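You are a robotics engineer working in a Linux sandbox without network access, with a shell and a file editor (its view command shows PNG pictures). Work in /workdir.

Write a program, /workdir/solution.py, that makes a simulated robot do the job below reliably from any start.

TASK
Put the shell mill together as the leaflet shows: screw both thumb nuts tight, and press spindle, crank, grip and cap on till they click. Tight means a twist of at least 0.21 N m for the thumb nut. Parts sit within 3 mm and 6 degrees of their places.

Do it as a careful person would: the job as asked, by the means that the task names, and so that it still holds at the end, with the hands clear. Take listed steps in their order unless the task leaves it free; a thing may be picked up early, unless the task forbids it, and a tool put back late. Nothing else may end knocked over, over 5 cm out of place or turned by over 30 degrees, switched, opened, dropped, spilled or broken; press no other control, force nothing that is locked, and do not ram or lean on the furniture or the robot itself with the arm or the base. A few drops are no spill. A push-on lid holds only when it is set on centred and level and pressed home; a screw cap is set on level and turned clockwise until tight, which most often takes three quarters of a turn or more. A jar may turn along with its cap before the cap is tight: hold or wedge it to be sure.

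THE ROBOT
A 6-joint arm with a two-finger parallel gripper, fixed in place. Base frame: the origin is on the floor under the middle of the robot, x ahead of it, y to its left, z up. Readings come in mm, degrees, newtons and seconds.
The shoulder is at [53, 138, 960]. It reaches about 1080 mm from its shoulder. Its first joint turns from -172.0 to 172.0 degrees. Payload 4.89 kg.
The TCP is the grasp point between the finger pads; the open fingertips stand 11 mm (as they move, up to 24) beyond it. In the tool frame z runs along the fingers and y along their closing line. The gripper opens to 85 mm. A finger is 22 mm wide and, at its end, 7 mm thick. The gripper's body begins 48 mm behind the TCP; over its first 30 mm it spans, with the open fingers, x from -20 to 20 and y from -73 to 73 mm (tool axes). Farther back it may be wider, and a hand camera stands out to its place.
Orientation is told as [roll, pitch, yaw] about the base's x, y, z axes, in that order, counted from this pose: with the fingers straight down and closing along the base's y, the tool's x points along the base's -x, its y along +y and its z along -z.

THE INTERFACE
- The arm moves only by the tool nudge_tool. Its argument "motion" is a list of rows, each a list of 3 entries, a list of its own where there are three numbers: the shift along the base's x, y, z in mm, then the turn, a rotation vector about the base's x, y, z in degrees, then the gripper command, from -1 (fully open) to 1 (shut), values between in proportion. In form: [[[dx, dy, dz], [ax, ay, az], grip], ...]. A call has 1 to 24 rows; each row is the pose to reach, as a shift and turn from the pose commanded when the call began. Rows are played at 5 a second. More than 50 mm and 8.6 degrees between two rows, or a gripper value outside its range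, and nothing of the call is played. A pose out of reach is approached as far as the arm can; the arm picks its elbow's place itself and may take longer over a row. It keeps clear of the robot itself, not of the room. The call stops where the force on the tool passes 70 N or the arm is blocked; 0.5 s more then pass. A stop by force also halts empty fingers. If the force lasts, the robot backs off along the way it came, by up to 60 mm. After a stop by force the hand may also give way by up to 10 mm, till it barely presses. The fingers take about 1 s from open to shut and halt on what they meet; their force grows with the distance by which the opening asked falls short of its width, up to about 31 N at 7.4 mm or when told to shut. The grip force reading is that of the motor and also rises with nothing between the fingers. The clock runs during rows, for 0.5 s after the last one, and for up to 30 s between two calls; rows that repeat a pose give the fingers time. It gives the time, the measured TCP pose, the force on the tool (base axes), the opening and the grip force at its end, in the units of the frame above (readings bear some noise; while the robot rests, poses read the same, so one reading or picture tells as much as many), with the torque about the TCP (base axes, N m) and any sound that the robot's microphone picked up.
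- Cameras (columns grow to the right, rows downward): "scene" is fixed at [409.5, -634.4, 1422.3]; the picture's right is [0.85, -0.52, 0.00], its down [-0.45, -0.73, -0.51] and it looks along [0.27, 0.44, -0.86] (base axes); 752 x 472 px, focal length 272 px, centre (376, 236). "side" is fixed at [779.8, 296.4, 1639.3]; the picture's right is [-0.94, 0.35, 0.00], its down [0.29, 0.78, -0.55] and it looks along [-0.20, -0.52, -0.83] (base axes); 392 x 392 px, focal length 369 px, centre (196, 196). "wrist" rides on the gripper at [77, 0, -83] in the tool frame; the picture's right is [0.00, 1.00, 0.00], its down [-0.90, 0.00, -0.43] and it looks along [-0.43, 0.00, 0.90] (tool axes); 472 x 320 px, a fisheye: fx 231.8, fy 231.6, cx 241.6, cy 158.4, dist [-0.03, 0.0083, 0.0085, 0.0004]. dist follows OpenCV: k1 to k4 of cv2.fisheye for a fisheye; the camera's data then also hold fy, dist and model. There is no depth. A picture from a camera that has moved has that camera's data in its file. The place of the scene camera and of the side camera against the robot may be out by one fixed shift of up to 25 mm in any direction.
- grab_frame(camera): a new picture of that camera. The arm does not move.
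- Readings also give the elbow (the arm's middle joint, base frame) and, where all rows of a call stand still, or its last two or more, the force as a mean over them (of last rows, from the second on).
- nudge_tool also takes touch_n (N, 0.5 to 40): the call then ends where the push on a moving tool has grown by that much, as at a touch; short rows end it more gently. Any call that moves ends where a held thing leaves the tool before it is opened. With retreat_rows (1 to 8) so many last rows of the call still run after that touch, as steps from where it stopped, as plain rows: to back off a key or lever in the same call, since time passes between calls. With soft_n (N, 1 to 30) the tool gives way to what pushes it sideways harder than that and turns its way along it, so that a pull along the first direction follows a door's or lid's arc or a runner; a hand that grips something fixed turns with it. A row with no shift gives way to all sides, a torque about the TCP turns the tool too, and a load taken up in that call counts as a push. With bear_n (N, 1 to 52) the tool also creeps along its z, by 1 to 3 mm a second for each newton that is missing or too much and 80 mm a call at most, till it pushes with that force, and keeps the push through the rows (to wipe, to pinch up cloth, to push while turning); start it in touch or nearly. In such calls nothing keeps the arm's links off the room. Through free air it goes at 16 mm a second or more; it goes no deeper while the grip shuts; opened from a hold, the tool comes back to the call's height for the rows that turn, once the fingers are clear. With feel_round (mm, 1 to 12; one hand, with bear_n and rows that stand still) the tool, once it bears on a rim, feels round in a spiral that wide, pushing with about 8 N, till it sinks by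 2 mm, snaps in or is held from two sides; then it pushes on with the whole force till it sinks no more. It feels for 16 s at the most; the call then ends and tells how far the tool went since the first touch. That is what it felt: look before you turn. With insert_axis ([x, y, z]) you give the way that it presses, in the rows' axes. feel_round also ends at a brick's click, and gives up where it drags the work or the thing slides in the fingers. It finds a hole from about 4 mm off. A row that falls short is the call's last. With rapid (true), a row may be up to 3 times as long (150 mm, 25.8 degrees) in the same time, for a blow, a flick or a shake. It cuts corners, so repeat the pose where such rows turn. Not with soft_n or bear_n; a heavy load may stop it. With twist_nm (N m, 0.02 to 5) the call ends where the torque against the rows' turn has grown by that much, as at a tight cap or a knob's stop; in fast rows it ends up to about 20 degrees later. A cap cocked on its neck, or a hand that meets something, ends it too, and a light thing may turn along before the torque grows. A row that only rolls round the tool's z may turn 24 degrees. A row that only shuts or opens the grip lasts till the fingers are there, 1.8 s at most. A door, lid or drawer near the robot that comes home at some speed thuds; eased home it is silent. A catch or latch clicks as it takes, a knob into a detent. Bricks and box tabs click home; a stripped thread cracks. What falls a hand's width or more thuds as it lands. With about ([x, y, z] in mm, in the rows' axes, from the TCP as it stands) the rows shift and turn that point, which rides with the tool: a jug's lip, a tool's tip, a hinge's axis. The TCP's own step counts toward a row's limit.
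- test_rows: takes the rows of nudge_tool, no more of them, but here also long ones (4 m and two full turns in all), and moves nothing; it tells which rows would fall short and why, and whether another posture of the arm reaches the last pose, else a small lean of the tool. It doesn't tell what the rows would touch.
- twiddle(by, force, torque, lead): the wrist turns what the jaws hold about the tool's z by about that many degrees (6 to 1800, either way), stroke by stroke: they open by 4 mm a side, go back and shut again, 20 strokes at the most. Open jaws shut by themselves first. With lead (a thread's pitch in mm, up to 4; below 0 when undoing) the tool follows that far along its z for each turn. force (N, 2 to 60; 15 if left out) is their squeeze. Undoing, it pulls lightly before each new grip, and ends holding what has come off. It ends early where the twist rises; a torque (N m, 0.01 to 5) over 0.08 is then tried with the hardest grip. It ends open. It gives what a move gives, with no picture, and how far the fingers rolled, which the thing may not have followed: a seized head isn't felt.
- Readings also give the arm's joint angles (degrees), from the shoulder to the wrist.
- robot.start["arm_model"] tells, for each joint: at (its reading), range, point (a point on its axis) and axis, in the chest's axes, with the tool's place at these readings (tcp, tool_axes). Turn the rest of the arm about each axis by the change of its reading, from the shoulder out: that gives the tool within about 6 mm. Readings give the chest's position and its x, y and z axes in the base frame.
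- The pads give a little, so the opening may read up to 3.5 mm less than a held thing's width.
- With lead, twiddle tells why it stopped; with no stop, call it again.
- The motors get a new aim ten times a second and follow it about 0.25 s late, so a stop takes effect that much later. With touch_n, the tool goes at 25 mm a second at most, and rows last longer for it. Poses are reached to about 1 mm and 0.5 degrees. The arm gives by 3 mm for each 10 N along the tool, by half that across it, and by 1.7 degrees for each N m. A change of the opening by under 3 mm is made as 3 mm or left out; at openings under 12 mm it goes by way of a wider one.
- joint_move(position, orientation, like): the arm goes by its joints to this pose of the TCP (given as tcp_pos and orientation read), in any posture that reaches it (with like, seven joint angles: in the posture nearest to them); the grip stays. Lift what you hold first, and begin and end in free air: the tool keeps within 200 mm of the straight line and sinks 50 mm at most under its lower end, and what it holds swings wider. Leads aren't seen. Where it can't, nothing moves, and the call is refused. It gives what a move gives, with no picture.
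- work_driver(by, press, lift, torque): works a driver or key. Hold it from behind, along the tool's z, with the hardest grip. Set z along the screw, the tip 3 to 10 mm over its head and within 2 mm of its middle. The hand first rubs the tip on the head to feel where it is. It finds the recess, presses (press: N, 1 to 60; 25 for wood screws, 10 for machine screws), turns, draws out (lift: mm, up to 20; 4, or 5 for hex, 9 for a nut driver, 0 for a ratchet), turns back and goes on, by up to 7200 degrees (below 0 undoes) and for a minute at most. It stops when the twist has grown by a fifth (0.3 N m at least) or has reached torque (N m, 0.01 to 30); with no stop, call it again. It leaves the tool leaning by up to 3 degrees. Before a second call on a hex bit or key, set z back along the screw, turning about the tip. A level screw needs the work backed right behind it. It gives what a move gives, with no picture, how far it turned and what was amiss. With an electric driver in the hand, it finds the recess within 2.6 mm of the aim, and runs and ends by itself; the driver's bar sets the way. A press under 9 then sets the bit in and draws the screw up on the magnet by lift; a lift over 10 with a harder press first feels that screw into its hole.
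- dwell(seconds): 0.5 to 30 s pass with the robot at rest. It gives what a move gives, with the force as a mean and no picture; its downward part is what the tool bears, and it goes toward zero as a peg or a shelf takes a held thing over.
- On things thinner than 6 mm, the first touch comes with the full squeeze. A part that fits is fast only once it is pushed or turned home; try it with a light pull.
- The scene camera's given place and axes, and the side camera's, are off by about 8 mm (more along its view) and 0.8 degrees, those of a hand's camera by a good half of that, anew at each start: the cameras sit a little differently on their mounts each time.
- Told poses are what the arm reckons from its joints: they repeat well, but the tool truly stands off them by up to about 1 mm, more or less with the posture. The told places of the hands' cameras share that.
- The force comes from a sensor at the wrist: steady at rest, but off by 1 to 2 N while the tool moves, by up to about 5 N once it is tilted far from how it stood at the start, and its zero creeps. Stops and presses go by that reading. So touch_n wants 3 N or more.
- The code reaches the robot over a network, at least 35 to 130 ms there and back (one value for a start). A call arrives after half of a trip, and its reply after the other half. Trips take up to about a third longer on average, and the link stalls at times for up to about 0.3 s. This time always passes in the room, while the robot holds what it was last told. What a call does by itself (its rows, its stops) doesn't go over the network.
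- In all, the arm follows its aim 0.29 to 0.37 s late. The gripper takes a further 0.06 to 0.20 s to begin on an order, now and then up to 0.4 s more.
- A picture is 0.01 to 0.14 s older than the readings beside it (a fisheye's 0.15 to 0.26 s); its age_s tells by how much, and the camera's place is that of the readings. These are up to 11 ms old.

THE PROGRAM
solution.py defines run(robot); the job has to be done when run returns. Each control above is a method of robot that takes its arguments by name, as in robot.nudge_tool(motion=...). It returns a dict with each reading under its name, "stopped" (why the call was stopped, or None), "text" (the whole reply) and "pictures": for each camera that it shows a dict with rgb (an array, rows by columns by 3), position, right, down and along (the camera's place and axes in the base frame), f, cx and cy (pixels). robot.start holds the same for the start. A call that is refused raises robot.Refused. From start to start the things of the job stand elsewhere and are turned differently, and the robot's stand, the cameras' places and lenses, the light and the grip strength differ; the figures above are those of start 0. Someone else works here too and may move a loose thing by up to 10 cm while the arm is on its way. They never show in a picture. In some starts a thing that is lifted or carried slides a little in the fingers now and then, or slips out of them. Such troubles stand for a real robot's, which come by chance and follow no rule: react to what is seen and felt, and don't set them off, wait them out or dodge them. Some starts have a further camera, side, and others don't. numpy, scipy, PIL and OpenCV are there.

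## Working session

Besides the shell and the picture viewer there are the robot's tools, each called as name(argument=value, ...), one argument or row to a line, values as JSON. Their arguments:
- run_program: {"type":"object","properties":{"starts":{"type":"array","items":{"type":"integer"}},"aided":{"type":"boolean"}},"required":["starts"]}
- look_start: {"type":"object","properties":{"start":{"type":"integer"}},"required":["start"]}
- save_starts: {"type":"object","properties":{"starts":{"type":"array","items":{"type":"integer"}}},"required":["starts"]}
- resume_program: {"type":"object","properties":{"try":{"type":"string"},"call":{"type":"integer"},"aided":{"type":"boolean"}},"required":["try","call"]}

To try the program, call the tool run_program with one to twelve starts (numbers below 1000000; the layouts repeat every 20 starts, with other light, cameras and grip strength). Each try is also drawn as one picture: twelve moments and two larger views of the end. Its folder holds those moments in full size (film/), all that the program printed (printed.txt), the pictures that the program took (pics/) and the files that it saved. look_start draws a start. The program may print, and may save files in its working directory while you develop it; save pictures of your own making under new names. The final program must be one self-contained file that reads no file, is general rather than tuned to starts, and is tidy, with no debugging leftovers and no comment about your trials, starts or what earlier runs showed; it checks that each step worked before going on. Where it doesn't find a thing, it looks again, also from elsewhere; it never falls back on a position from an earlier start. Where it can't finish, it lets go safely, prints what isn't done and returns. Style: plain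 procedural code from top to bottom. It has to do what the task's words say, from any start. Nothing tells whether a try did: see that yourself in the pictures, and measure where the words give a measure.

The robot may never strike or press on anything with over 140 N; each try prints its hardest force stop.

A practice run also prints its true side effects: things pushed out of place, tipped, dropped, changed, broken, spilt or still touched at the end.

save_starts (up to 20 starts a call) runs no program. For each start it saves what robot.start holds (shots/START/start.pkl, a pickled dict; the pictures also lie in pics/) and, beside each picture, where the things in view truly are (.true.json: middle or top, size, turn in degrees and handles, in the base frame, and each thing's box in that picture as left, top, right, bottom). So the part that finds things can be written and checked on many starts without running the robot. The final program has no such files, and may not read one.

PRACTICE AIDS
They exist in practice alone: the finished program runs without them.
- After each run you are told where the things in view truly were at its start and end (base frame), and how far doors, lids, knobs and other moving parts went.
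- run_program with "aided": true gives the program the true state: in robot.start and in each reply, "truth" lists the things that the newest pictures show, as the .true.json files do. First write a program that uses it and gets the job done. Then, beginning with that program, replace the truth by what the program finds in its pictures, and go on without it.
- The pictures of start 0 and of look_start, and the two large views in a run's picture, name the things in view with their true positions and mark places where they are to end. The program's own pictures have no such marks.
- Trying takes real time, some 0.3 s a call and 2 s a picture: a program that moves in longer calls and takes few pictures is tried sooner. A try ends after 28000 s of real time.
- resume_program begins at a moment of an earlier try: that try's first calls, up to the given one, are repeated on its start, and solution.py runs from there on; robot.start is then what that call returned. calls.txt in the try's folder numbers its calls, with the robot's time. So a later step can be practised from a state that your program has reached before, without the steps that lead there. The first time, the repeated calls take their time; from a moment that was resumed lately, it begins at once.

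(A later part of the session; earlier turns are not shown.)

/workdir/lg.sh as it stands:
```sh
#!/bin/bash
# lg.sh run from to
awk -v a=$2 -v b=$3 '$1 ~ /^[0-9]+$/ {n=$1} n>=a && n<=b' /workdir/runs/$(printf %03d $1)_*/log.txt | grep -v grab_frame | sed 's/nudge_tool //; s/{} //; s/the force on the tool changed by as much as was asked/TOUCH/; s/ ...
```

```bash
cd /workdir; tail -12 /tmp/bash_jobs.1000/6978b453add7/stdout; cat src/e_uparts.py
```

```text
13 13 20s spring e6.9 tilt 23/0 ((0.79), 0.55, 4)
17 13 21s spring e8.4 tilt 54/0 ((0.62), 0.54, 4)
19 13 29s drawer e24.1 tilt 2/0 ((0.5), 0.56, 3)

5 3s spring e19.3 88/0 sh0.70 m29 g-0.4
8 4s crank e1.8 89/93 sh0.70 m123 g1.1
9 4s bar e11.8 14/0 sh0.76 m152 g2.2
10 5s grip e1.0 75/80 sh0.94 m67 g-1.0
15 4s grip e2.3 83/80 sh0.82 m53 g-0.5
17 8s crank e2.8 95/95 sh0.66 m94 g2.4 | grip e0.9 77/80 sh0.80 m60 g-0.8
18 7s spring e1.9 8/0 sh0.40 m6 g-1.4
19 5s spring e1.1 12/0 sh0.87 m56 g-1.9


# How each kind looks from above: its hue (None for steel), length and width.  The easiest to tell come first.
LOOKS = {'drawer': ((0.41, 0.32), 102, 100), 'hopper': ((1.1, 0.14), 78, 78), 'bar': (None, 132, 23),
         'crank': (None, 115, 16), 'nut': ((0.24, 0.9), 27, 27), 'holder': ((0.26, 0.38), 38, 38),
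         'grip': ((0.46, 0.53), 31, 31), 'spacer': ((-0.34, -0.59), 21, 21), 'cap': ((0.93, 0.02), 20, 20),
         'ring': (None, 49, 49), 'cone': (None, 30, 30), 'spring': (None, 16, 16), 'spindle': (None, 142, 11)}


def candidates(kind, filled, hues, free):
    """The likeliest spots (x, y, heading, score) for a kind of part in a map from above."""
    hue, length, width = LOOKS[kind]
    hue, palest = (np.array(hue), 0.5) if hue else (TABLE_HUE, -0.3)
    off_hue = norm(hues - np.clip(hues @ hue / (hue @ hue), palest, 1.3)[..., None] * hue, axis=2)
    alike = (filled * np.exp(-0.5 * (off_hue / 0.16) ** 2)).astype(np.float32)
    if length <= 50:
        _, patches, sizes, _ = cv2.connectedComponentsWithStats((alike > 0.4).astype(np.uint8))
        alike[(patches > 0) & (sizes[patches, cv2.CC_STAT_AREA] * CELL ** 2 > 4 * length * width + 1000)] *= 0.4
    x, y = CELL * (np.mgrid[:91, :91] - 45)
    headings, scores = [0] if length == width else range(0, 180, 5), []
    for angle in np.radians(headings):
        along, across = x * np.cos(angle) + y * np.sin(angle), y * np.cos(angle) - x * np.sin(angle)
        gap = np.hypot(x, y) - width / 2 if length == width else np.maximum(abs(along) - length / 2, abs(across) - width / 2)
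        inner, outer = gap < 0, (gap > 2) & (gap < 8)
        scores.append(cv2.filter2D(alike, -1, inner / inner.sum() - outer / outer.sum()))
    best, found = np.max(scores, 0) * free, []
    for _ in range(4):
        i, j = np.unravel_index(best.argmax(), CELLS)
        if best[i, j] > max(0.05, 0.3 * found[0][3] if found else 0):
            found.append((*(CORNER + CELL * (np.array([i, j]) + 0.5)), headings[np.argmax([s[i, j] for s in scores])], best[i, j]))
        cv2.circle(best, (int(j), int(i)), int(max(0.7 * length, 20) / CELL), 0, -1)
    return found


def ground_gap(kind, pose):
    points = apply(inv(W.site) @ pose, SKINS[kind])
    return (points[:, 2] - ground(points)).min()


def lies(kind, middle, yaw):
    """The ways in which a part may lie on the ground with its middle over a point of the board's frame."""
    if kind == 'holder':
        turns = [turn(z=angle) for angle in range(0, 90, 15)]
    elif kind == 'drawer':
        turns = [turn(z=yaw + side + angle) for side in range(0, 360, 90) for angle in (-15, -10, -5, 0, 5, 10, 15)]
    elif kind in ('bar', 'crank', 'spindle'):
        rolls = {'bar': (0, 40, 90), 'crank': (0, 90, -90, 120, -120, 170), 'spindle': (0,)}[kind]
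        turns = [turn(z=yaw + end + angle) @ turn(x=roll) @ turn(y=90 * (kind == 'spindle'))
                 for end in (0, 180) for angle in (-7, -3.5, 0, 3.5, 7) for roll in rolls]
    else:
        slopes = {'hopper': (0, 60, 180), 'grip': (0, 55, 80, 180), 'spring': (0, 45, 90), 'spacer': (0, 45, 90),
                  'cap': (0, 45, 90, 180)}.get(kind, (0, 30, 55, 90, 180))
        turns = [turn(z=angle) @ turn(y=slope) for slope in slopes for angle in range(0, 360, 24 if slope % 180 else 360)]
    if kind == 'hopper':
        turns += [shift(x, y) for x in (-22, 0, 22) for y in (-22, 0, 22)]
    poses = [W.site @ shift(*middle[:2]) @ way @ shift(*-SKINS[kind].mean(0)) for way in turns]
    return [shift(z=-ground_gap(kind, pose)) @ pose for pose in poses]


def merit(kind, pose, views, screens):
    """How well a part lying so explains the views: the edges found, less those missing, in pixels per view."""
    total = 0.0
    for view in views:
        points, directions, outer = outline(SHAPES[kind], pose, view, screens, 1.5)
        if len(points) > 3:
            miss, weight, _ = find_edges(view, points, directions, 1.5)
            found = np.sqrt(weight) * np.exp(-0.5 * (miss / 0.6) ** 2)
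            total += np.sum(np.where(outer, found - 0.35, 0.6 * (found - 0.3))) * 1.5
    return total / len(views) * (1 if total < 0 else 1 / (1 + (ground_gap(kind, pose) / 6) ** 2))


def slide(kind, pose, views, screens):
    """Shifts a pose to where its outline lies best on edges of the views; gives how well, and the new pose."""
    middle = apply(pose, SHAPES[kind].middle)
    pixel = np.mean([norm(view.pose[:3, 3] - middle) / view.lens['f'] for view in views])
    offsets = pixel * np.array(list(product(np.arange(-12, 13, 1.5), np.arange(-12, 13, 1.5), (-5, -2.5, 0, 2.5))))
    scores = -0.5 * (offsets[:, 2] / pixel) ** 2 / 6
    for view in views:
        points, directions, outer = outline(SHAPES[kind], pose, view, screens, 2.0)
        every = len(points) // 60 + 1
        if len(points) > 3:
            pixels, slopes, (x, y) = across_edges(view, points[::every], directions[::every])
            grid = pixels[:, None] + offsets @ np.swapaxes(slopes, 1, 2)
            tensors = cv2.remap(view.edges, grid.astype(np.float32), None, cv2.INTER_LINEAR)
            found = np.maximum(np.einsum('nmk,nk->nm', tensors, np.stack([x * x - y * y, 2 * x * y], 1)), 0)
            scores = scores + 2 * every * np.where(outer[::every], 1, 0.6) @ (found - 0.25) / len(views)
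    return scores.max(), shift(*offsets[scores.argmax()]) @ pose


def locate(kind, starts, views, screens):
    """The best fit of a part from several first guesses: its merit, its pose and the share of its edges found."""
    fits = [slide(kind, pose, views, screens) for pose in starts]
    for count, reaches in ((8, (4, 3, 2.5)), (3, (3, 2.5, 2, 1.5, 1.5))):
        starts = [one[1] for one in sorted(fits, key=lambda one: -one[0])[:count]]
        fits = [fit(SHAPES[kind], pose, views, (6, 6, 3, 20, 20, 20), reaches=reaches, screens=screens) for pose in starts]
        fits = [(merit(kind, pose, views, screens), pose, share) for pose, share in fits]
    return max(fits, key=lambda one: one[0])


def settle(kind, pose, views, screens):
    """Sets a part that lies nearly level on even ground exactly so, the right way up if both ways are alike."""
    shape = SHAPES[kind]
    middle = apply(pose, shape.middle)
    if kind in ('spring', 'spacer', 'bar') and pose[2, 2] < 0:
        pose = pose @ about(shape.middle, turn(x=180))
    foot = ground(apply(inv(W.site) @ pose, SKINS[kind][SKINS[kind][:, 2] < 1]))
    even = np.ptp(foot) == 0 or ground(apply(inv(W.site) @ pose, SKINS[kind].mean(0))) == 0
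    if tilt(pose) < (7 if even else 2):
        pose = shift(*middle) @ turn(z=heading(pose[:3, 0])) @ shift(*-shape.middle)
        pose = shift(z=-ground_gap(kind, pose)) @ pose
        pose = fit(shape, pose, views, (5, 5, 0.15, 0.01, 0.01, 10), reaches=(3, 2, 1.5), screens=screens)[0]
    return pose


def shadow(part, views):
    """The cells of the map that a known part covers, or hides from the steepest of the views."""
    points, covered = apply(inv(W.site) @ part.pose, SKINS[part.kind]), np.zeros(CELLS, np.uint8)
    eye = apply(inv(W.site), nearest_views(views, apply(part.pose, SHAPES[part.kind].middle), 1)[0].pose[:3, 3])
    cast = eye + (points - eye) * ((eye[2] - ground(points)) / np.maximum(eye[2] - points[:, 2], 30))[:, None]
    cv2.fillConvexPoly(covered, cv2.convexHull(np.stack(cells(np.vstack([points, cast[points[:, 2] < 110]]))[::-1], 1).astype(np.int32)), 1)
    return cv2.dilate(covered, np.ones((5, 5), np.uint8)) > 0


def nearest_views(views, point, count):
    def slant(view):
        unseen = not in_picture(view, project(view, point)) or screened(view, point[None])[0]
        return unseen - unit(view.pose[:3, 3] - point)[2]
    return sorted(views, key=slant)[:count]


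def find_parts(kinds, views):
    """Finds parts of these kinds in views from above and adds them to the known ones."""
    filled, hues, seen = seen_from_above(views)
    free = (W.fixed <= 0) & (floor_plan()[..., 1] > TABLE_FRONT) & seen
    free = cv2.erode(free.astype(np.uint8), np.ones((9, 9))) > 0
    for part in W.parts:
        filled[shadow(part, views)] = 0
    for kind in sorted(kinds, key=list(LOOKS).index):
        found = []
        for x, y, yaw, score in candidates(kind, filled, hues, free):
            spot = np.array([x, y, ground(np.array([x, y]))])
            near = nearest_views(views, apply(W.site, spot), 3)
            eye = apply(inv(W.site), near[0].pose[:3, 3])
            spot[1] += (eye[1] - y) * SHAPES[kind].size[2] / 3 / eye[2]
            value, pose, share = locate(kind, lies(kind, spot, yaw), near, [])
            found.append((value * np.sqrt(score), pose, share, score))
            if W.verbose: print('   ', kind, np.round([x, y, yaw]), spot.round(), desc(pose), round(share, 2), round(float(score), 2), round(value))
        if found:
            _, pose, share, score = max(found, key=lambda one: one[0])
            W.parts.append(SimpleNamespace(kind=kind, name=None, pose=pose, dbg=(round(share, 2), round(float(score), 2), len(found))))
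            filled[shadow(W.parts[-1], views)] = 0
```

```bash
cd /workdir; cat body.py; ls runs/ | tr '\n' ' '; ls runs/010_start12 | head -30 | tr '\n' ' '; grep -l "drawer" runs/0[01]*/printed.txt runs/0[01]*/log.txt 2>/dev/null | tr '\n' ' '; grep -h twiddle runs/01[234]_start12/printed.txt runs/01[234]_start12/log.txt 2>/dev/null | cut -c1-330 | head -8
```

```text
def run(robot):
    restore(robot, 12, 'bar', 178)
    for name in list(PLACES)[7:]:
        step(name)
002_start2 003_start0 004_start0 005_start0 006_start12 007_start12 008_start12 009_start12 010_start12 011_start12 012_start12 013_start12 014_start12 015_start20 015_start21 015_start22 016_start20 016_start21 016_start22 016_start23 016_start24 016_start25 016_start26 016_start27 016_start28 016_start29 017_start30 017_start31 017_start32 017_start33 017_start34 017_start35 017_start36 017_start37 017_start38 017_start39 018_start12 019_start12 calls.txt d084_cone.png film film.png log.txt pics printed.txt solution.py runs/003_start0/printed.txt runs/007_start12/printed.txt runs/007_start12/log.txt runs/017_start30/log.txt runs/017_start31/log.txt runs/017_start32/log.txt runs/017_start33/log.txt runs/017_start34/log.txt runs/017_start37/log.txt runs/018_start12/log.txt runs/019_start12/log.txt [204] KEEP left_nut sim 514.8 real 385 {'nudge_tool': 49, 'grab_frame': 9, 'twiddle': 327}
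[223] KEEP before_right_nut sim 547.0 real 441 {'nudge_tool': 96, 'grab_frame': 16, 'twiddle': 327}
[229] KEEP right_nut sim 694.5 real 743 {'nudge_tool': 101, 'grab_frame': 17, 'twiddle': 623}
[253] KEEP spacer sim 731.9 real 801 {'nudge_tool': 148, 'grab_frame': 26, 'twiddle': 623}
[274] KEEP before_crank sim 766.1 real 856 {'nudge_tool': 195, 'grab_frame': 33, 'twiddle': 623}
[280] KEEP crank sim 772.8 real 870 {'nudge_tool': 207, 'grab_frame': 35, 'twiddle': 623}
198 twiddle 0 {'by': 1800, 'force': 25, 'torque': 0.26, 'lead': 1.25} t 399.0 p [-52.1   0.4 191.9] F [ 0.2 -0.2  0.3] T [0.01, -0.04, 0.0] w 41.5 0.0 fingers rolled: 960.0 | strokes: 6
199 twiddle 0 {'by': 1800, 'force': 25, 'torque': 0.26, 'lead': 1.25} t 463.4 p [-51.8  -0.4 189.4] F [0.4 0.2 0.5] T [0.05, -0.02, 0.0] w 41.2 0.1 fingers rolled: 900.0 | strokes: 6
```

```bash
cd /workdir; sed -n '/^def run/,$p' runs/007_start12/solution.py; grep -h twiddle runs/014_start12/log.txt | cut -c1-330; grep -n "drawer" -A22 runs/007_start12/log.txt | grep -v grab_frame | sed 's/nudge_tool //; s/{} //; s/  */ /g' | cut -c1-170 | tail -22
```

```text
def run(robot):
    setup(robot)
    for name in PLACES:
        step(name)
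198 twiddle 0 {'by': 1800, 'force': 25, 'torque': 0.26, 'lead': 1.25} t 399.0 p [-52.1   0.4 191.9] F [ 0.2 -0.2  0.3] T [0.01, -0.04, 0.0] w 41.5 0.0 fingers rolled: 960.0 | strokes: 6
199 twiddle 0 {'by': 1800, 'force': 25, 'torque': 0.26, 'lead': 1.25} t 463.4 p [-51.8  -0.4 189.4] F [0.4 0.2 0.5] T [0.05, -0.02, 0.0] w 41.2 0.1 fingers rolled: 900.0 | strokes: 6
200 twiddle 0 {'by': 1800, 'force': 25, 'torque': 0.26, 'lead': 1.25} t 510.7 p [-52.1   0.4 189.2] F [-0.4  0.1  0.1] T [-0.02, 0.04, 0.0] w 41.2 0.1 fingers rolled: 442.0 | strokes: 5 | stopped: the twist at the wrist rose to the torque asked for
   # KEEP left_nut sim 514.8 real 385 {'nudge_tool': 49, 'grab_frame': 9, 'twiddle': 327}
   # KEEP before_right_nut sim 547.0 real 441 {'nudge_tool': 96, 'grab_frame': 16, 'twiddle': 327}
224 twiddle 0 {'by': 1800, 'force': 25, 'torque': 0.26, 'lead': 1.25} t 613.6 p [ 52.    0.3 189.1] F [ 0.2 -0.5  0.3] T [0.0, -0.06, -0.02] w 41.2 0.0 fingers rolled: 1150.0 | strokes: 7
225 twiddle 0 {'by': 1800, 'force': 25, 'torque': 0.26, 'lead': 1.25} t 690.3 p [ 52.9  -0.1 186.2] F [-0.1  0.   0.3] T [-0.02, 0.01, -0.01] w 41.2 0.0 fingers rolled: 584.0 | strokes: 8 | stopped: the twist at the wrist rose to the torque asked for
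   # KEEP right_nut sim 694.5 real 743 {'nudge_tool': 101, 'grab_frame': 17, 'twiddle': 623}
   # KEEP spacer sim 731.9 real 801 {'nudge_tool': 148, 'grab_frame': 26, 'twiddle': 623}
   # KEEP before_crank sim 766.1 real 856 {'nudge_tool': 195, 'grab_frame': 33, 'twiddle': 623}
   # KEEP crank sim 772.8 real 870 {'nudge_tool': 207, 'grab_frame': 35, 'twiddle': 623}
44-33 5 t 68.1 p [ 0.6 -134.3 52.7] F [0. 0.6 0.3] T [0.08, 0.06, -0.02] w 0.0 25.1 
45-34 4 t 69.5 p [ 0.3 -135.3 72.8] F [ 0.2 -0.1 -0.6] T [0.04, -0.03, -0.02] w 0.0 25.2 
47: # TRUE [('drawer', [-0.2, -25.4, 34.0], 0, -135.0)]
48: # KEEP drawer
49-36 22 t 74.7 p [-167.2 42.6 189.3] F [-0.1 -0.4 0.1] T [-0.03, -0.04, 0.01] w 0.0 25.4 
51-38 18 t 79.1 p [-142.9 11.4 188.8] F [-0.1 -0.1 -0.1] T [-0.02, 0.01, 0.0] w 0.0 25.3 
53- # spindle fit [-140.2 40.4 -7.8] ax [ 0.2 -0.1] tilt 0.2 yaw -11.9 0.7 mid [-139.99 40.21 63.17] [('spindle', [-139.5, 39.0, 70.0], 0, -135.0)]
54- # hold [ 0. 0. 120.] 105 0 26 2.3999999999999995 0.29
55-40 6 t 81.4 p [-139.8 40.3 169.4] F [-0.1 -0.2 0.3] T [-0.02, -0.02, 0.01] w 26.0 0.0 
56-41 4 t 82.9 p [-139.4 40.4 132.6] F [0.4 0.3 0.4] T [0.08, -0.02, 0.0] w 26.0 0.0 
57-42 4 {'touch_n': 6} t 84.3 p [-139.6 40.6 125. ] F [-0.2 -0.1 0.3] T [-0.02, 0.01, -0.01] w 26.0 0.0 
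58- # down None
59-43 3 t 86.2 p [-139.6 40.6 125. ] F [0.1 0.2 0.2] T [0.04, 0.01, -0.01] w 9.9 34.0 
60- # width 9.9 10
61-44 9 t 88.6 p [-139.8 39.9 164. ] F [-0.1 0. -1.3] T [0.0, 0.01, -0.02] w 9.9 33.6 
63- # in hand spindle [ 0.83 -0.55 0.04] [0.17 0.63 0. ] 0.79 pose [-139.1 38.2 31.1] ax [-0.2 0.6] tilt 0.6 yaw -10.2 [('spindle', [-139.5, 39.0, 109.0], 0, -135.0)]
64-46 17 t 92.9 p [ -0.1 1. 245.3] F [ 0.1 -0.1 -0.6] T [0.01, -0.02, -0.02] w 9.9 33.5 
65-47 7 t 94.9 p [ -0.1 0.9 215.2] F [ 0.1 -0.1 -0.6] T [0.01, -0.02, 0.01] w 9.9 33.3 
67- # in hand spindle [1.41 0.01 0.02] [0.3 2.37 0. ] 0.66 pose [ 0.5 -3.8 82.1] ax [-0.4 2.2] tilt 2.3 yaw -15.0 [('spindle', [-0.2, 0.0, 160.0], 1, -140.0)]
68-49 3 t 96.3 p [ 0.5 -0.9 213.6] F [ 0. 0.4 -0.7] T [0.04, 0.05, -0.01] w 9.9 33.7 
69- # above [ 0.1 -0.1 80.5] ax [ 0. -0.1] tilt 0.1 yaw -15.1
70-50 5 {'touch_n': 6} t 98.0 p [ 0.5 -1. 202.7] F [ 0.4 0.4 -0.5] T [0.08, 0.02, 0.02] w 9.9 33.4 
```

```bash
cd /workdir; sed -n "/if kind == 'drawer':/,/return/p" runs/007_start12/solution.py | tail -32; ./lg.sh 7 12 35 200 | cut -c1-200; ./lg.sh 7 50 60 200
```

```text
        say(move(tool_for(seat @ shift(0, -22, 3)), 4, touch_n=6))
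        say(move(tool_for(seat @ shift(0, -22, -1)), 1.5, touch_n=3))
        release(part, 14, 45)
        push = W.mill @ shift(0, -135, 28 + fingertip(0)) @ hand(90)
        travel(push, 0)
        say(move(shift(*W.mill[:3, 1] * 42) @ push, 2.5, touch_n=8), desc(W.tool))
        move(push, 8)
    else:
        entry = {'spindle': 13, 'spring': 129, 'cone': 117, 'ring': 116, 'hopper': 102, 'bar': 56, 'nut': 18, 'spacer': 46, 'crank': 23, 'cap': 11, 'grip': 18}[kind]
        stop = {'spring': 28, 'cone': 0, 'ring': 6.5}.get(kind, -1)
        travel(tool_for(seat @ shift(z=entry + (35 if kind in ('spindle', 'crank', 'cap', 'grip', 'nut', 'spacer') else 12))))
        move(tool_for(seat @ shift(z=entry + 5)), 6, rest=2); in_hand(part)
        move(tool_for(seat @ shift(z=entry + 3)), 3, rest=2); say('above', desc(W.tool @ W.in_hand))
        s = move(tool_for(seat @ shift(z=max(entry - 7, stop))), 2, touch_n=6)
        if not s: s = move(tool_for(seat @ shift(z=stop)), 4, touch_n=6)
        say(s, 'height', height_of(seat), W.force)
        if kind in ('spindle', 'crank', 'cap', 'grip'):
            play([W.aim] * 12, bear_n=32, insert_axis=[0, 0, -1]) if grasp.lean == 0 else move(tool_for(seat @ shift(z=-6)), 1.5, touch_n=32)
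            say('pressed', height_of(seat), W.force)
        if kind == 'nut':
            for i in range(4):
                r = note(W.robot.twiddle(by=1800, force=25, torque=.26, lead=1.25)); W.aim = W.tool; W.opening = W.width
                say(r['text'].split('\n')[-3:], height_of(seat), desc(W.tool))
                if r['stopped']: break
        else: in_hand(part)
        release(part, grasp.width + 10, 25)
    part.pose, part.name = seat, name
    move(shift(z=20) @ W.aim, 10, rest=2); show(name); keep(name.replace(' ', '_'))
def run(robot):
    setup(robot)
    for name in PLACES:
        step(name)
 # cal 0.7227631598989751 [ 516.82 -361.14 750.98] -134.9858031050078 [-4.11 -2.18 -3.64] [-0.08 0.12 0.14] [ 0.68 -0.55 0.09]
 # KEEP cal
13 18 t 25.7 p [-336. -183. 135.2] F [0.4 0.1 0.3] T [0.06, -0.03, 0.0] w 85.2 0.2 
15 11 t 28.7 p [-335.7 -109.8 133.2] F [-0.8 0.1 0.7] T [-0.07, 0.03, 0.04] w 85.2 0.2 
 # drawer fit [-332.3 -148.2 0.1] ax [ 0. -0.1] tilt 0.1 yaw 98.2 0.76 mid [-332.52 -148.31 25.08] [('drawer', [-331.9, -149.1, 24.0], 0, -37.0)]
 # hold [ 0. -40. 50.] 0 0 24 0 0.04
17 9 t 31.4 p [-292.9 -142.3 107.9] F [-0.5 0.4 0. ] T [0.01, 0.1, 0.0] w 24.5 0.0 
18 4 t 32.9 p [-292.9 -142.5 70.6] F [0.2 0.4 0.4] T [0.05, -0.01, 0.0] w 24.5 0.0 
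19 4 {'touch_n': 6} t 34.3 p [-292.9 -142.5 62.7] F [0.1 0.4 0.6] T [0.06, 0.01, 0.02] w 24.5 0.0 
 # down None
20 3 t 36.2 p [-292.9 -142.6 62.7] F [0.2 0.6 0.1] T [0.1, 0.01, 0.03] w 8.1 33.3 
 # width 8.1 8
21 9 t 38.6 p [-292.4 -142.6 102.6] F [ 0.6 0.4 -1.3] T [0.08, 0.01, -0.01] w 8.1 34.1 
 # in hand drawer [0.04 0.37 0.26] [-0.16 0.17 -0.01] 0.74 pose [-332.4 -148.4 39.8] ax [0.1 0.2] tilt 0.2 yaw 98.3 [('drawer', [-331.9, -149.1, 64.0], 0, -37.0)]
23 23 t 44.1 p [ 0. -175.8 106.5] F [-0.1 0.1 -0.8] T [0.03, 0.06, 0.0] w 8.1 33.2 
24 7 t 46.2 p [ 0.2 -176.5 76.5] F [ 0.4 -0. -0.7] T [0.08, 0.0, 0.0] w 8.1 33.8 
 # in hand drawer [-0.06 -0.11 -0.15] [ 0.09 -0.19 -0.21] 0.71 pose [ 0.5 -136.5 13.7] ax [-0. -0.1] tilt 0.1 yaw -0.0 [('drawer', [0.5, -137.9, 38.0], 0, -135.0)]
26 2 t 47.4 p [ 0.2 -176.5 76.5] F [ 0.2 0.2 -0.7] T [0.08, 0.05, 0.0] w 8.1 34.2 
27 23 {'touch_n': 6} t 52.6 p [ 0.1 -86. 76. ] F [-0.1 -0.3 -1.2] T [-0.01, 0.02, -0.01] w 8.1 33.1 
 # None
28 3 {'touch_n': 3} t 54.1 p [ 0.4 -86.4 72.5] F [ 0.5 -0.5 0.3] T [0.04, -0.06, 0.0] w 8.1 33.4 stopped in row 3: TOUCH
 # stopped in row 3: TOUCH
29 3 t 55.7 p [ -0.6 -85.7 72.7] F [-0.1 -0.4 0.1] T [-0.05, -0.03, 0.0] w 14.3 0.1 
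30 6 t 57.6 p [ -0.8 -85.8 118. ] F [-0.4 0.1 -0.6] T [-0.03, 0.05, -0.02] w 14.3 0.0 
31 20 t 62.3 p [ 0.5 -135.2 52.6] F [-0. -0.1 0.4] T [-0.01, -0.01, 0.0] w 0.0 25.2 
32 17 {'touch_n': 8} t 66.4 p [ 0.1 -98.6 52.3] F [ 0.3 -0.6 0.1] T [0.02, -0.03, -0.01] w 0.0 24.1 stopped in row 17: TOUCH
 # stopped in row 17: TOUCH [ 0.1 -98.6 52.3] ax [-0. -0.3] tilt 179.7 yaw -90.0
33 5 t 68.1 p [ 0.6 -134.3 52.7] F [0. 0.6 0.3] T [0.08, 0.06, -0.02] w 0.0 25.1 
34 4 t 69.5 p [ 0.3 -135.3 72.8] F [ 0.2 -0.1 -0.6] T [0.04, -0.03, -0.02] w 0.0 25.2 
 # TRUE [('drawer', [-0.2, -25.4, 34.0], 0, -135.0)]
 # KEEP drawer
50 5 {'touch_n': 6} t 98.0 p [ 0.5 -1. 202.7] F [ 0.4 0.4 -0.5] T [0.08, 0.02, 0.02] w 9.9 33.4 
51 2 {'touch_n': 6} t 99.1 p [ 0.8 -1. 201.8] F [0.2 0.2 0.9] T [0.07, 0.03, 0.01] w 9.9 34.2 stopped in row 2: TOUCH
 # stopped in row 2: TOUCH height 4.746595603771965 [ 0. -0.3 0.9]
52 12 {'bear_n': 32, 'insert_axis': [0, 0, -1]} t 102.1 p [ 0.3 0.8 184. ] F [-0.1 -0.8 19.2] T [-0.06, -0.07, 0.02] w 9.6 33.5 
 # pressed -13.041522270894603 [-0.81 1.15 20.59]
 # in hand spindle [ 0.03 0.11 -0.09] [-0.03 1.15 0. ] 0.57 pose [-0.1 1.1 51.2] ax [0. 0.6] tilt 0.6 yaw -15.0 [('spindle', [-0.2, 1.4, 147.0], 3, -150.0)]
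54 3 t 104.5 p [ 0.3 0.6 184.1] F [ 0.3 -0.1 0.1] T [0.0, -0.03, 0.0] w 19.5 0.1 
55 4 t 105.9 p [ 0.7 -2.6 198.9] F [ 0.3 -0.6 -1. ] T [-0.04, -0.07, -0.01] w 19.5 0.0 
56 4 t 107.4 p [ 0.4 -2.3 219.7] F [-0.1 0.1 -0.8] T [-0.01, 0.01, 0.0] w 19.5 0.1 
 # TRUE [('spindle', [-17.9, -147.8, 4.0], 90, 106.0)]
 # KEEP spindle
58 19 t 112.0 p [-304.5 22.6 74.7] F [ 0.6 -0. -0.1] T [0.05, -0.05, 0.02] w 19.5 0.1 
60 11 t 114.9 p [-304.5 65.7 63.7] F [-0.5 0.5 1. ] T [-0.04, 0.02, 0.01] w 19.5 0.0 
```

```bash
cd /workdir; for r in 8 9; do echo == $r; grep -n "snap" runs/00${r}_start12/log.txt | head -2 | cut -c1-60; done; ./lg.sh 8 36 62 190 | head -40; sed -n "/^def step/,/else:/p" runs/007_start12/solution.py | head -8
```

```text
== 8
26:53 nudge_tool 12 {'bear_n': 32, 'insert_axis': [0, 0, -1]
== 9
36 22 t 74.8 p [-167.6 42.5 189.3] F [ 0.2 -0.2 -0.2] T [0.0, -0.04, 0.01] w 0.0 25.7 
38 18 t 79.2 p [-143.2 11.9 188.9] F [-0.1 -0.1 -0.2] T [-0.03, 0.0, -0.01] w 0.0 25.8 
 # spindle fit [-139.9 39.9 -7.4] ax [-0.1 0.4] tilt 0.4 yaw -7.1 0.75 mid [-139.99 40.44 63.65] [('spindle', [-139.5, 39.0, 70.0], 0, -135.0)]
 # hold [ 0. 0. 120.] 105 0 26 2.3999999999999995 0.48
40 7 t 82.0 p [-139.9 39.8 170.3] F [0. 0.7 0.7] T [0.09, 0.07, -0.01] w 26.0 0.0 
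41 4 t 83.4 p [-139.8 40.3 133.4] F [ 0.6 -0.3 0.5] T [0.02, -0.09, -0.01] w 26.0 0.0 
42 4 {'touch_n': 6} t 84.9 p [-140. 40.4 125.7] F [ 0.3 -0.1 0.5] T [0.03, -0.05, 0.0] w 26.0 0.1 
 # down None
43 3 t 86.5 p [-140. 40.3 125.7] F [0.2 0.1 0.5] T [0.02, -0.03, 0.0] w 9.9 33.6 
 # width 9.9 10
45 9 t 89.1 p [-139.8 40.6 165.7] F [ 0.1 0.1 -1.4] T [0.02, 0.01, -0.02] w 9.9 33.6 
 # in hand spindle [-0.91 0.01 -2.01] [ 0.13 -0.45 0.07] 0.82 pose [-139.7 41.8 35.1] ax [-0.1 -0.4] tilt 0.4 yaw -7.9 [('spindle', [-139.5, 39.0, 110.0], 0, -135.0)]
47 17 t 93.3 p [ 0.1 0.2 244.9] F [ 0.1 0.3 -0.1] T [0.04, 0.03, -0.01] w 9.9 33.8 
48 7 t 95.4 p [ -0. 0.2 214.3] F [ 0.1 0.2 -0.2] T [0.04, 0.01, -0.01] w 9.9 33.9 
 # in hand spindle [ 0.98 0.04 -0.41] [0.44 2.89 0.01] 0.74 pose [ 0.3 -3.7 82.3] ax [-0.5 2.6] tilt 2.7 yaw -15.0 [('spindle', [0.5, -0.7, 159.0], 0, -142.0)]
50 3 t 96.8 p [ -0.3 0.2 213. ] F [-0.3 0.4 -0.5] T [0.01, 0.06, 0.0] w 9.9 34.0 
 # above [-0.2 0.8 80.3] ax [-0.1 -0.3] tilt 0.3 yaw -15.0
51 5 {'touch_n': 6} t 98.4 p [ -0.3 0.7 202.7] F [ 0. 0. -0.5] T [0.0, 0.01, 0.0] w 9.9 33.6 
52 2 {'touch_n': 6} t 99.5 p [ -0.1 0.6 195.5] F [-0.3 0. -0.3] T [-0.03, 0.04, -0.01] w 9.9 33.3 
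 # None height -1.1920652500827487 [ 0.2 0.2 -0.3]
53 12 {'bear_n': 32, 'insert_axis': [0, 0, -1]} t 102.6 p [ -0.3 1.6 177. ] F [-0.1 0.8 20.1] T [0.04, 0.07, 0.04] w 9.9 33.8 heard: snap
 # pressed -19.681625893783632 [-1.48 1.48 20.1 ]
 # in hand spindle [ 1.19 0.07 -0.06] [0.11 1.12 0.01] 0.47 pose [ 0.5 0.7 44.3] ax [-0.3 0.3] tilt 0.4 yaw -15.0 [('spindle', [0.5, -0.7, 135.0], 0, -143.0)]
55 3 t 105.3 p [ -0.1 1.7 177. ] F [-0.2 0.1 0.4] T [-0.01, 0.03, 0.01] w 19.5 0.0 
56 4 t 106.7 p [ 0.6 -0.3 192. ] F [ 0.1 0.4 -0.5] T [0.05, 0.02, -0.02] w 19.5 0.1 
57 4 t 108.2 p [ 0.5 -0.1 211.9] F [ 0.1 0.2 -0.5] T [0.03, 0.02, -0.02] w 19.5 0.0 
 # TRUE [('spindle', [0.5, -0.7, 135.0], 0, -143.0)]
59 19 t 112.8 p [-305.1 22.2 75.1] F [ 0.5 -0.1 -0.1] T [0.05, -0.05, 0.01] w 19.5 0.0 
61 11 t 115.8 p [-304. 64.8 64. ] F [-1. 0.7 0.9] T [-0.05, 0.08, 0.04] w 19.5 0.1 
 # spring fit [-301. 28.1 0.9] ax [ 0.7 -0.7] tilt 1.0 yaw -69.3 0.76 mid [-300.93 28.06 6.85] [('spring', [-300.7, 27.7, 5.0], 0, 151.0)]
 # hold [0. 0. 6.] 180 33 32 6.199999999999999 0.22
def step(name):
    part, grasp, seat = pick(name); kind = part.kind
    if kind == 'drawer':
        start = seat @ shift(0, -112, 3.5)
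        travel(tool_for(start @ shift(z=30))); move(tool_for(start), 6, rest=2); in_hand(part); move(tool_for(start), 6, rest=1)
        say(move(tool_for(seat @ shift(0, -22, 3)), 4, touch_n=6))
        say(move(tool_for(seat @ shift(0, -22, -1)), 1.5, touch_n=3))
        release(part, 14, 45)
```

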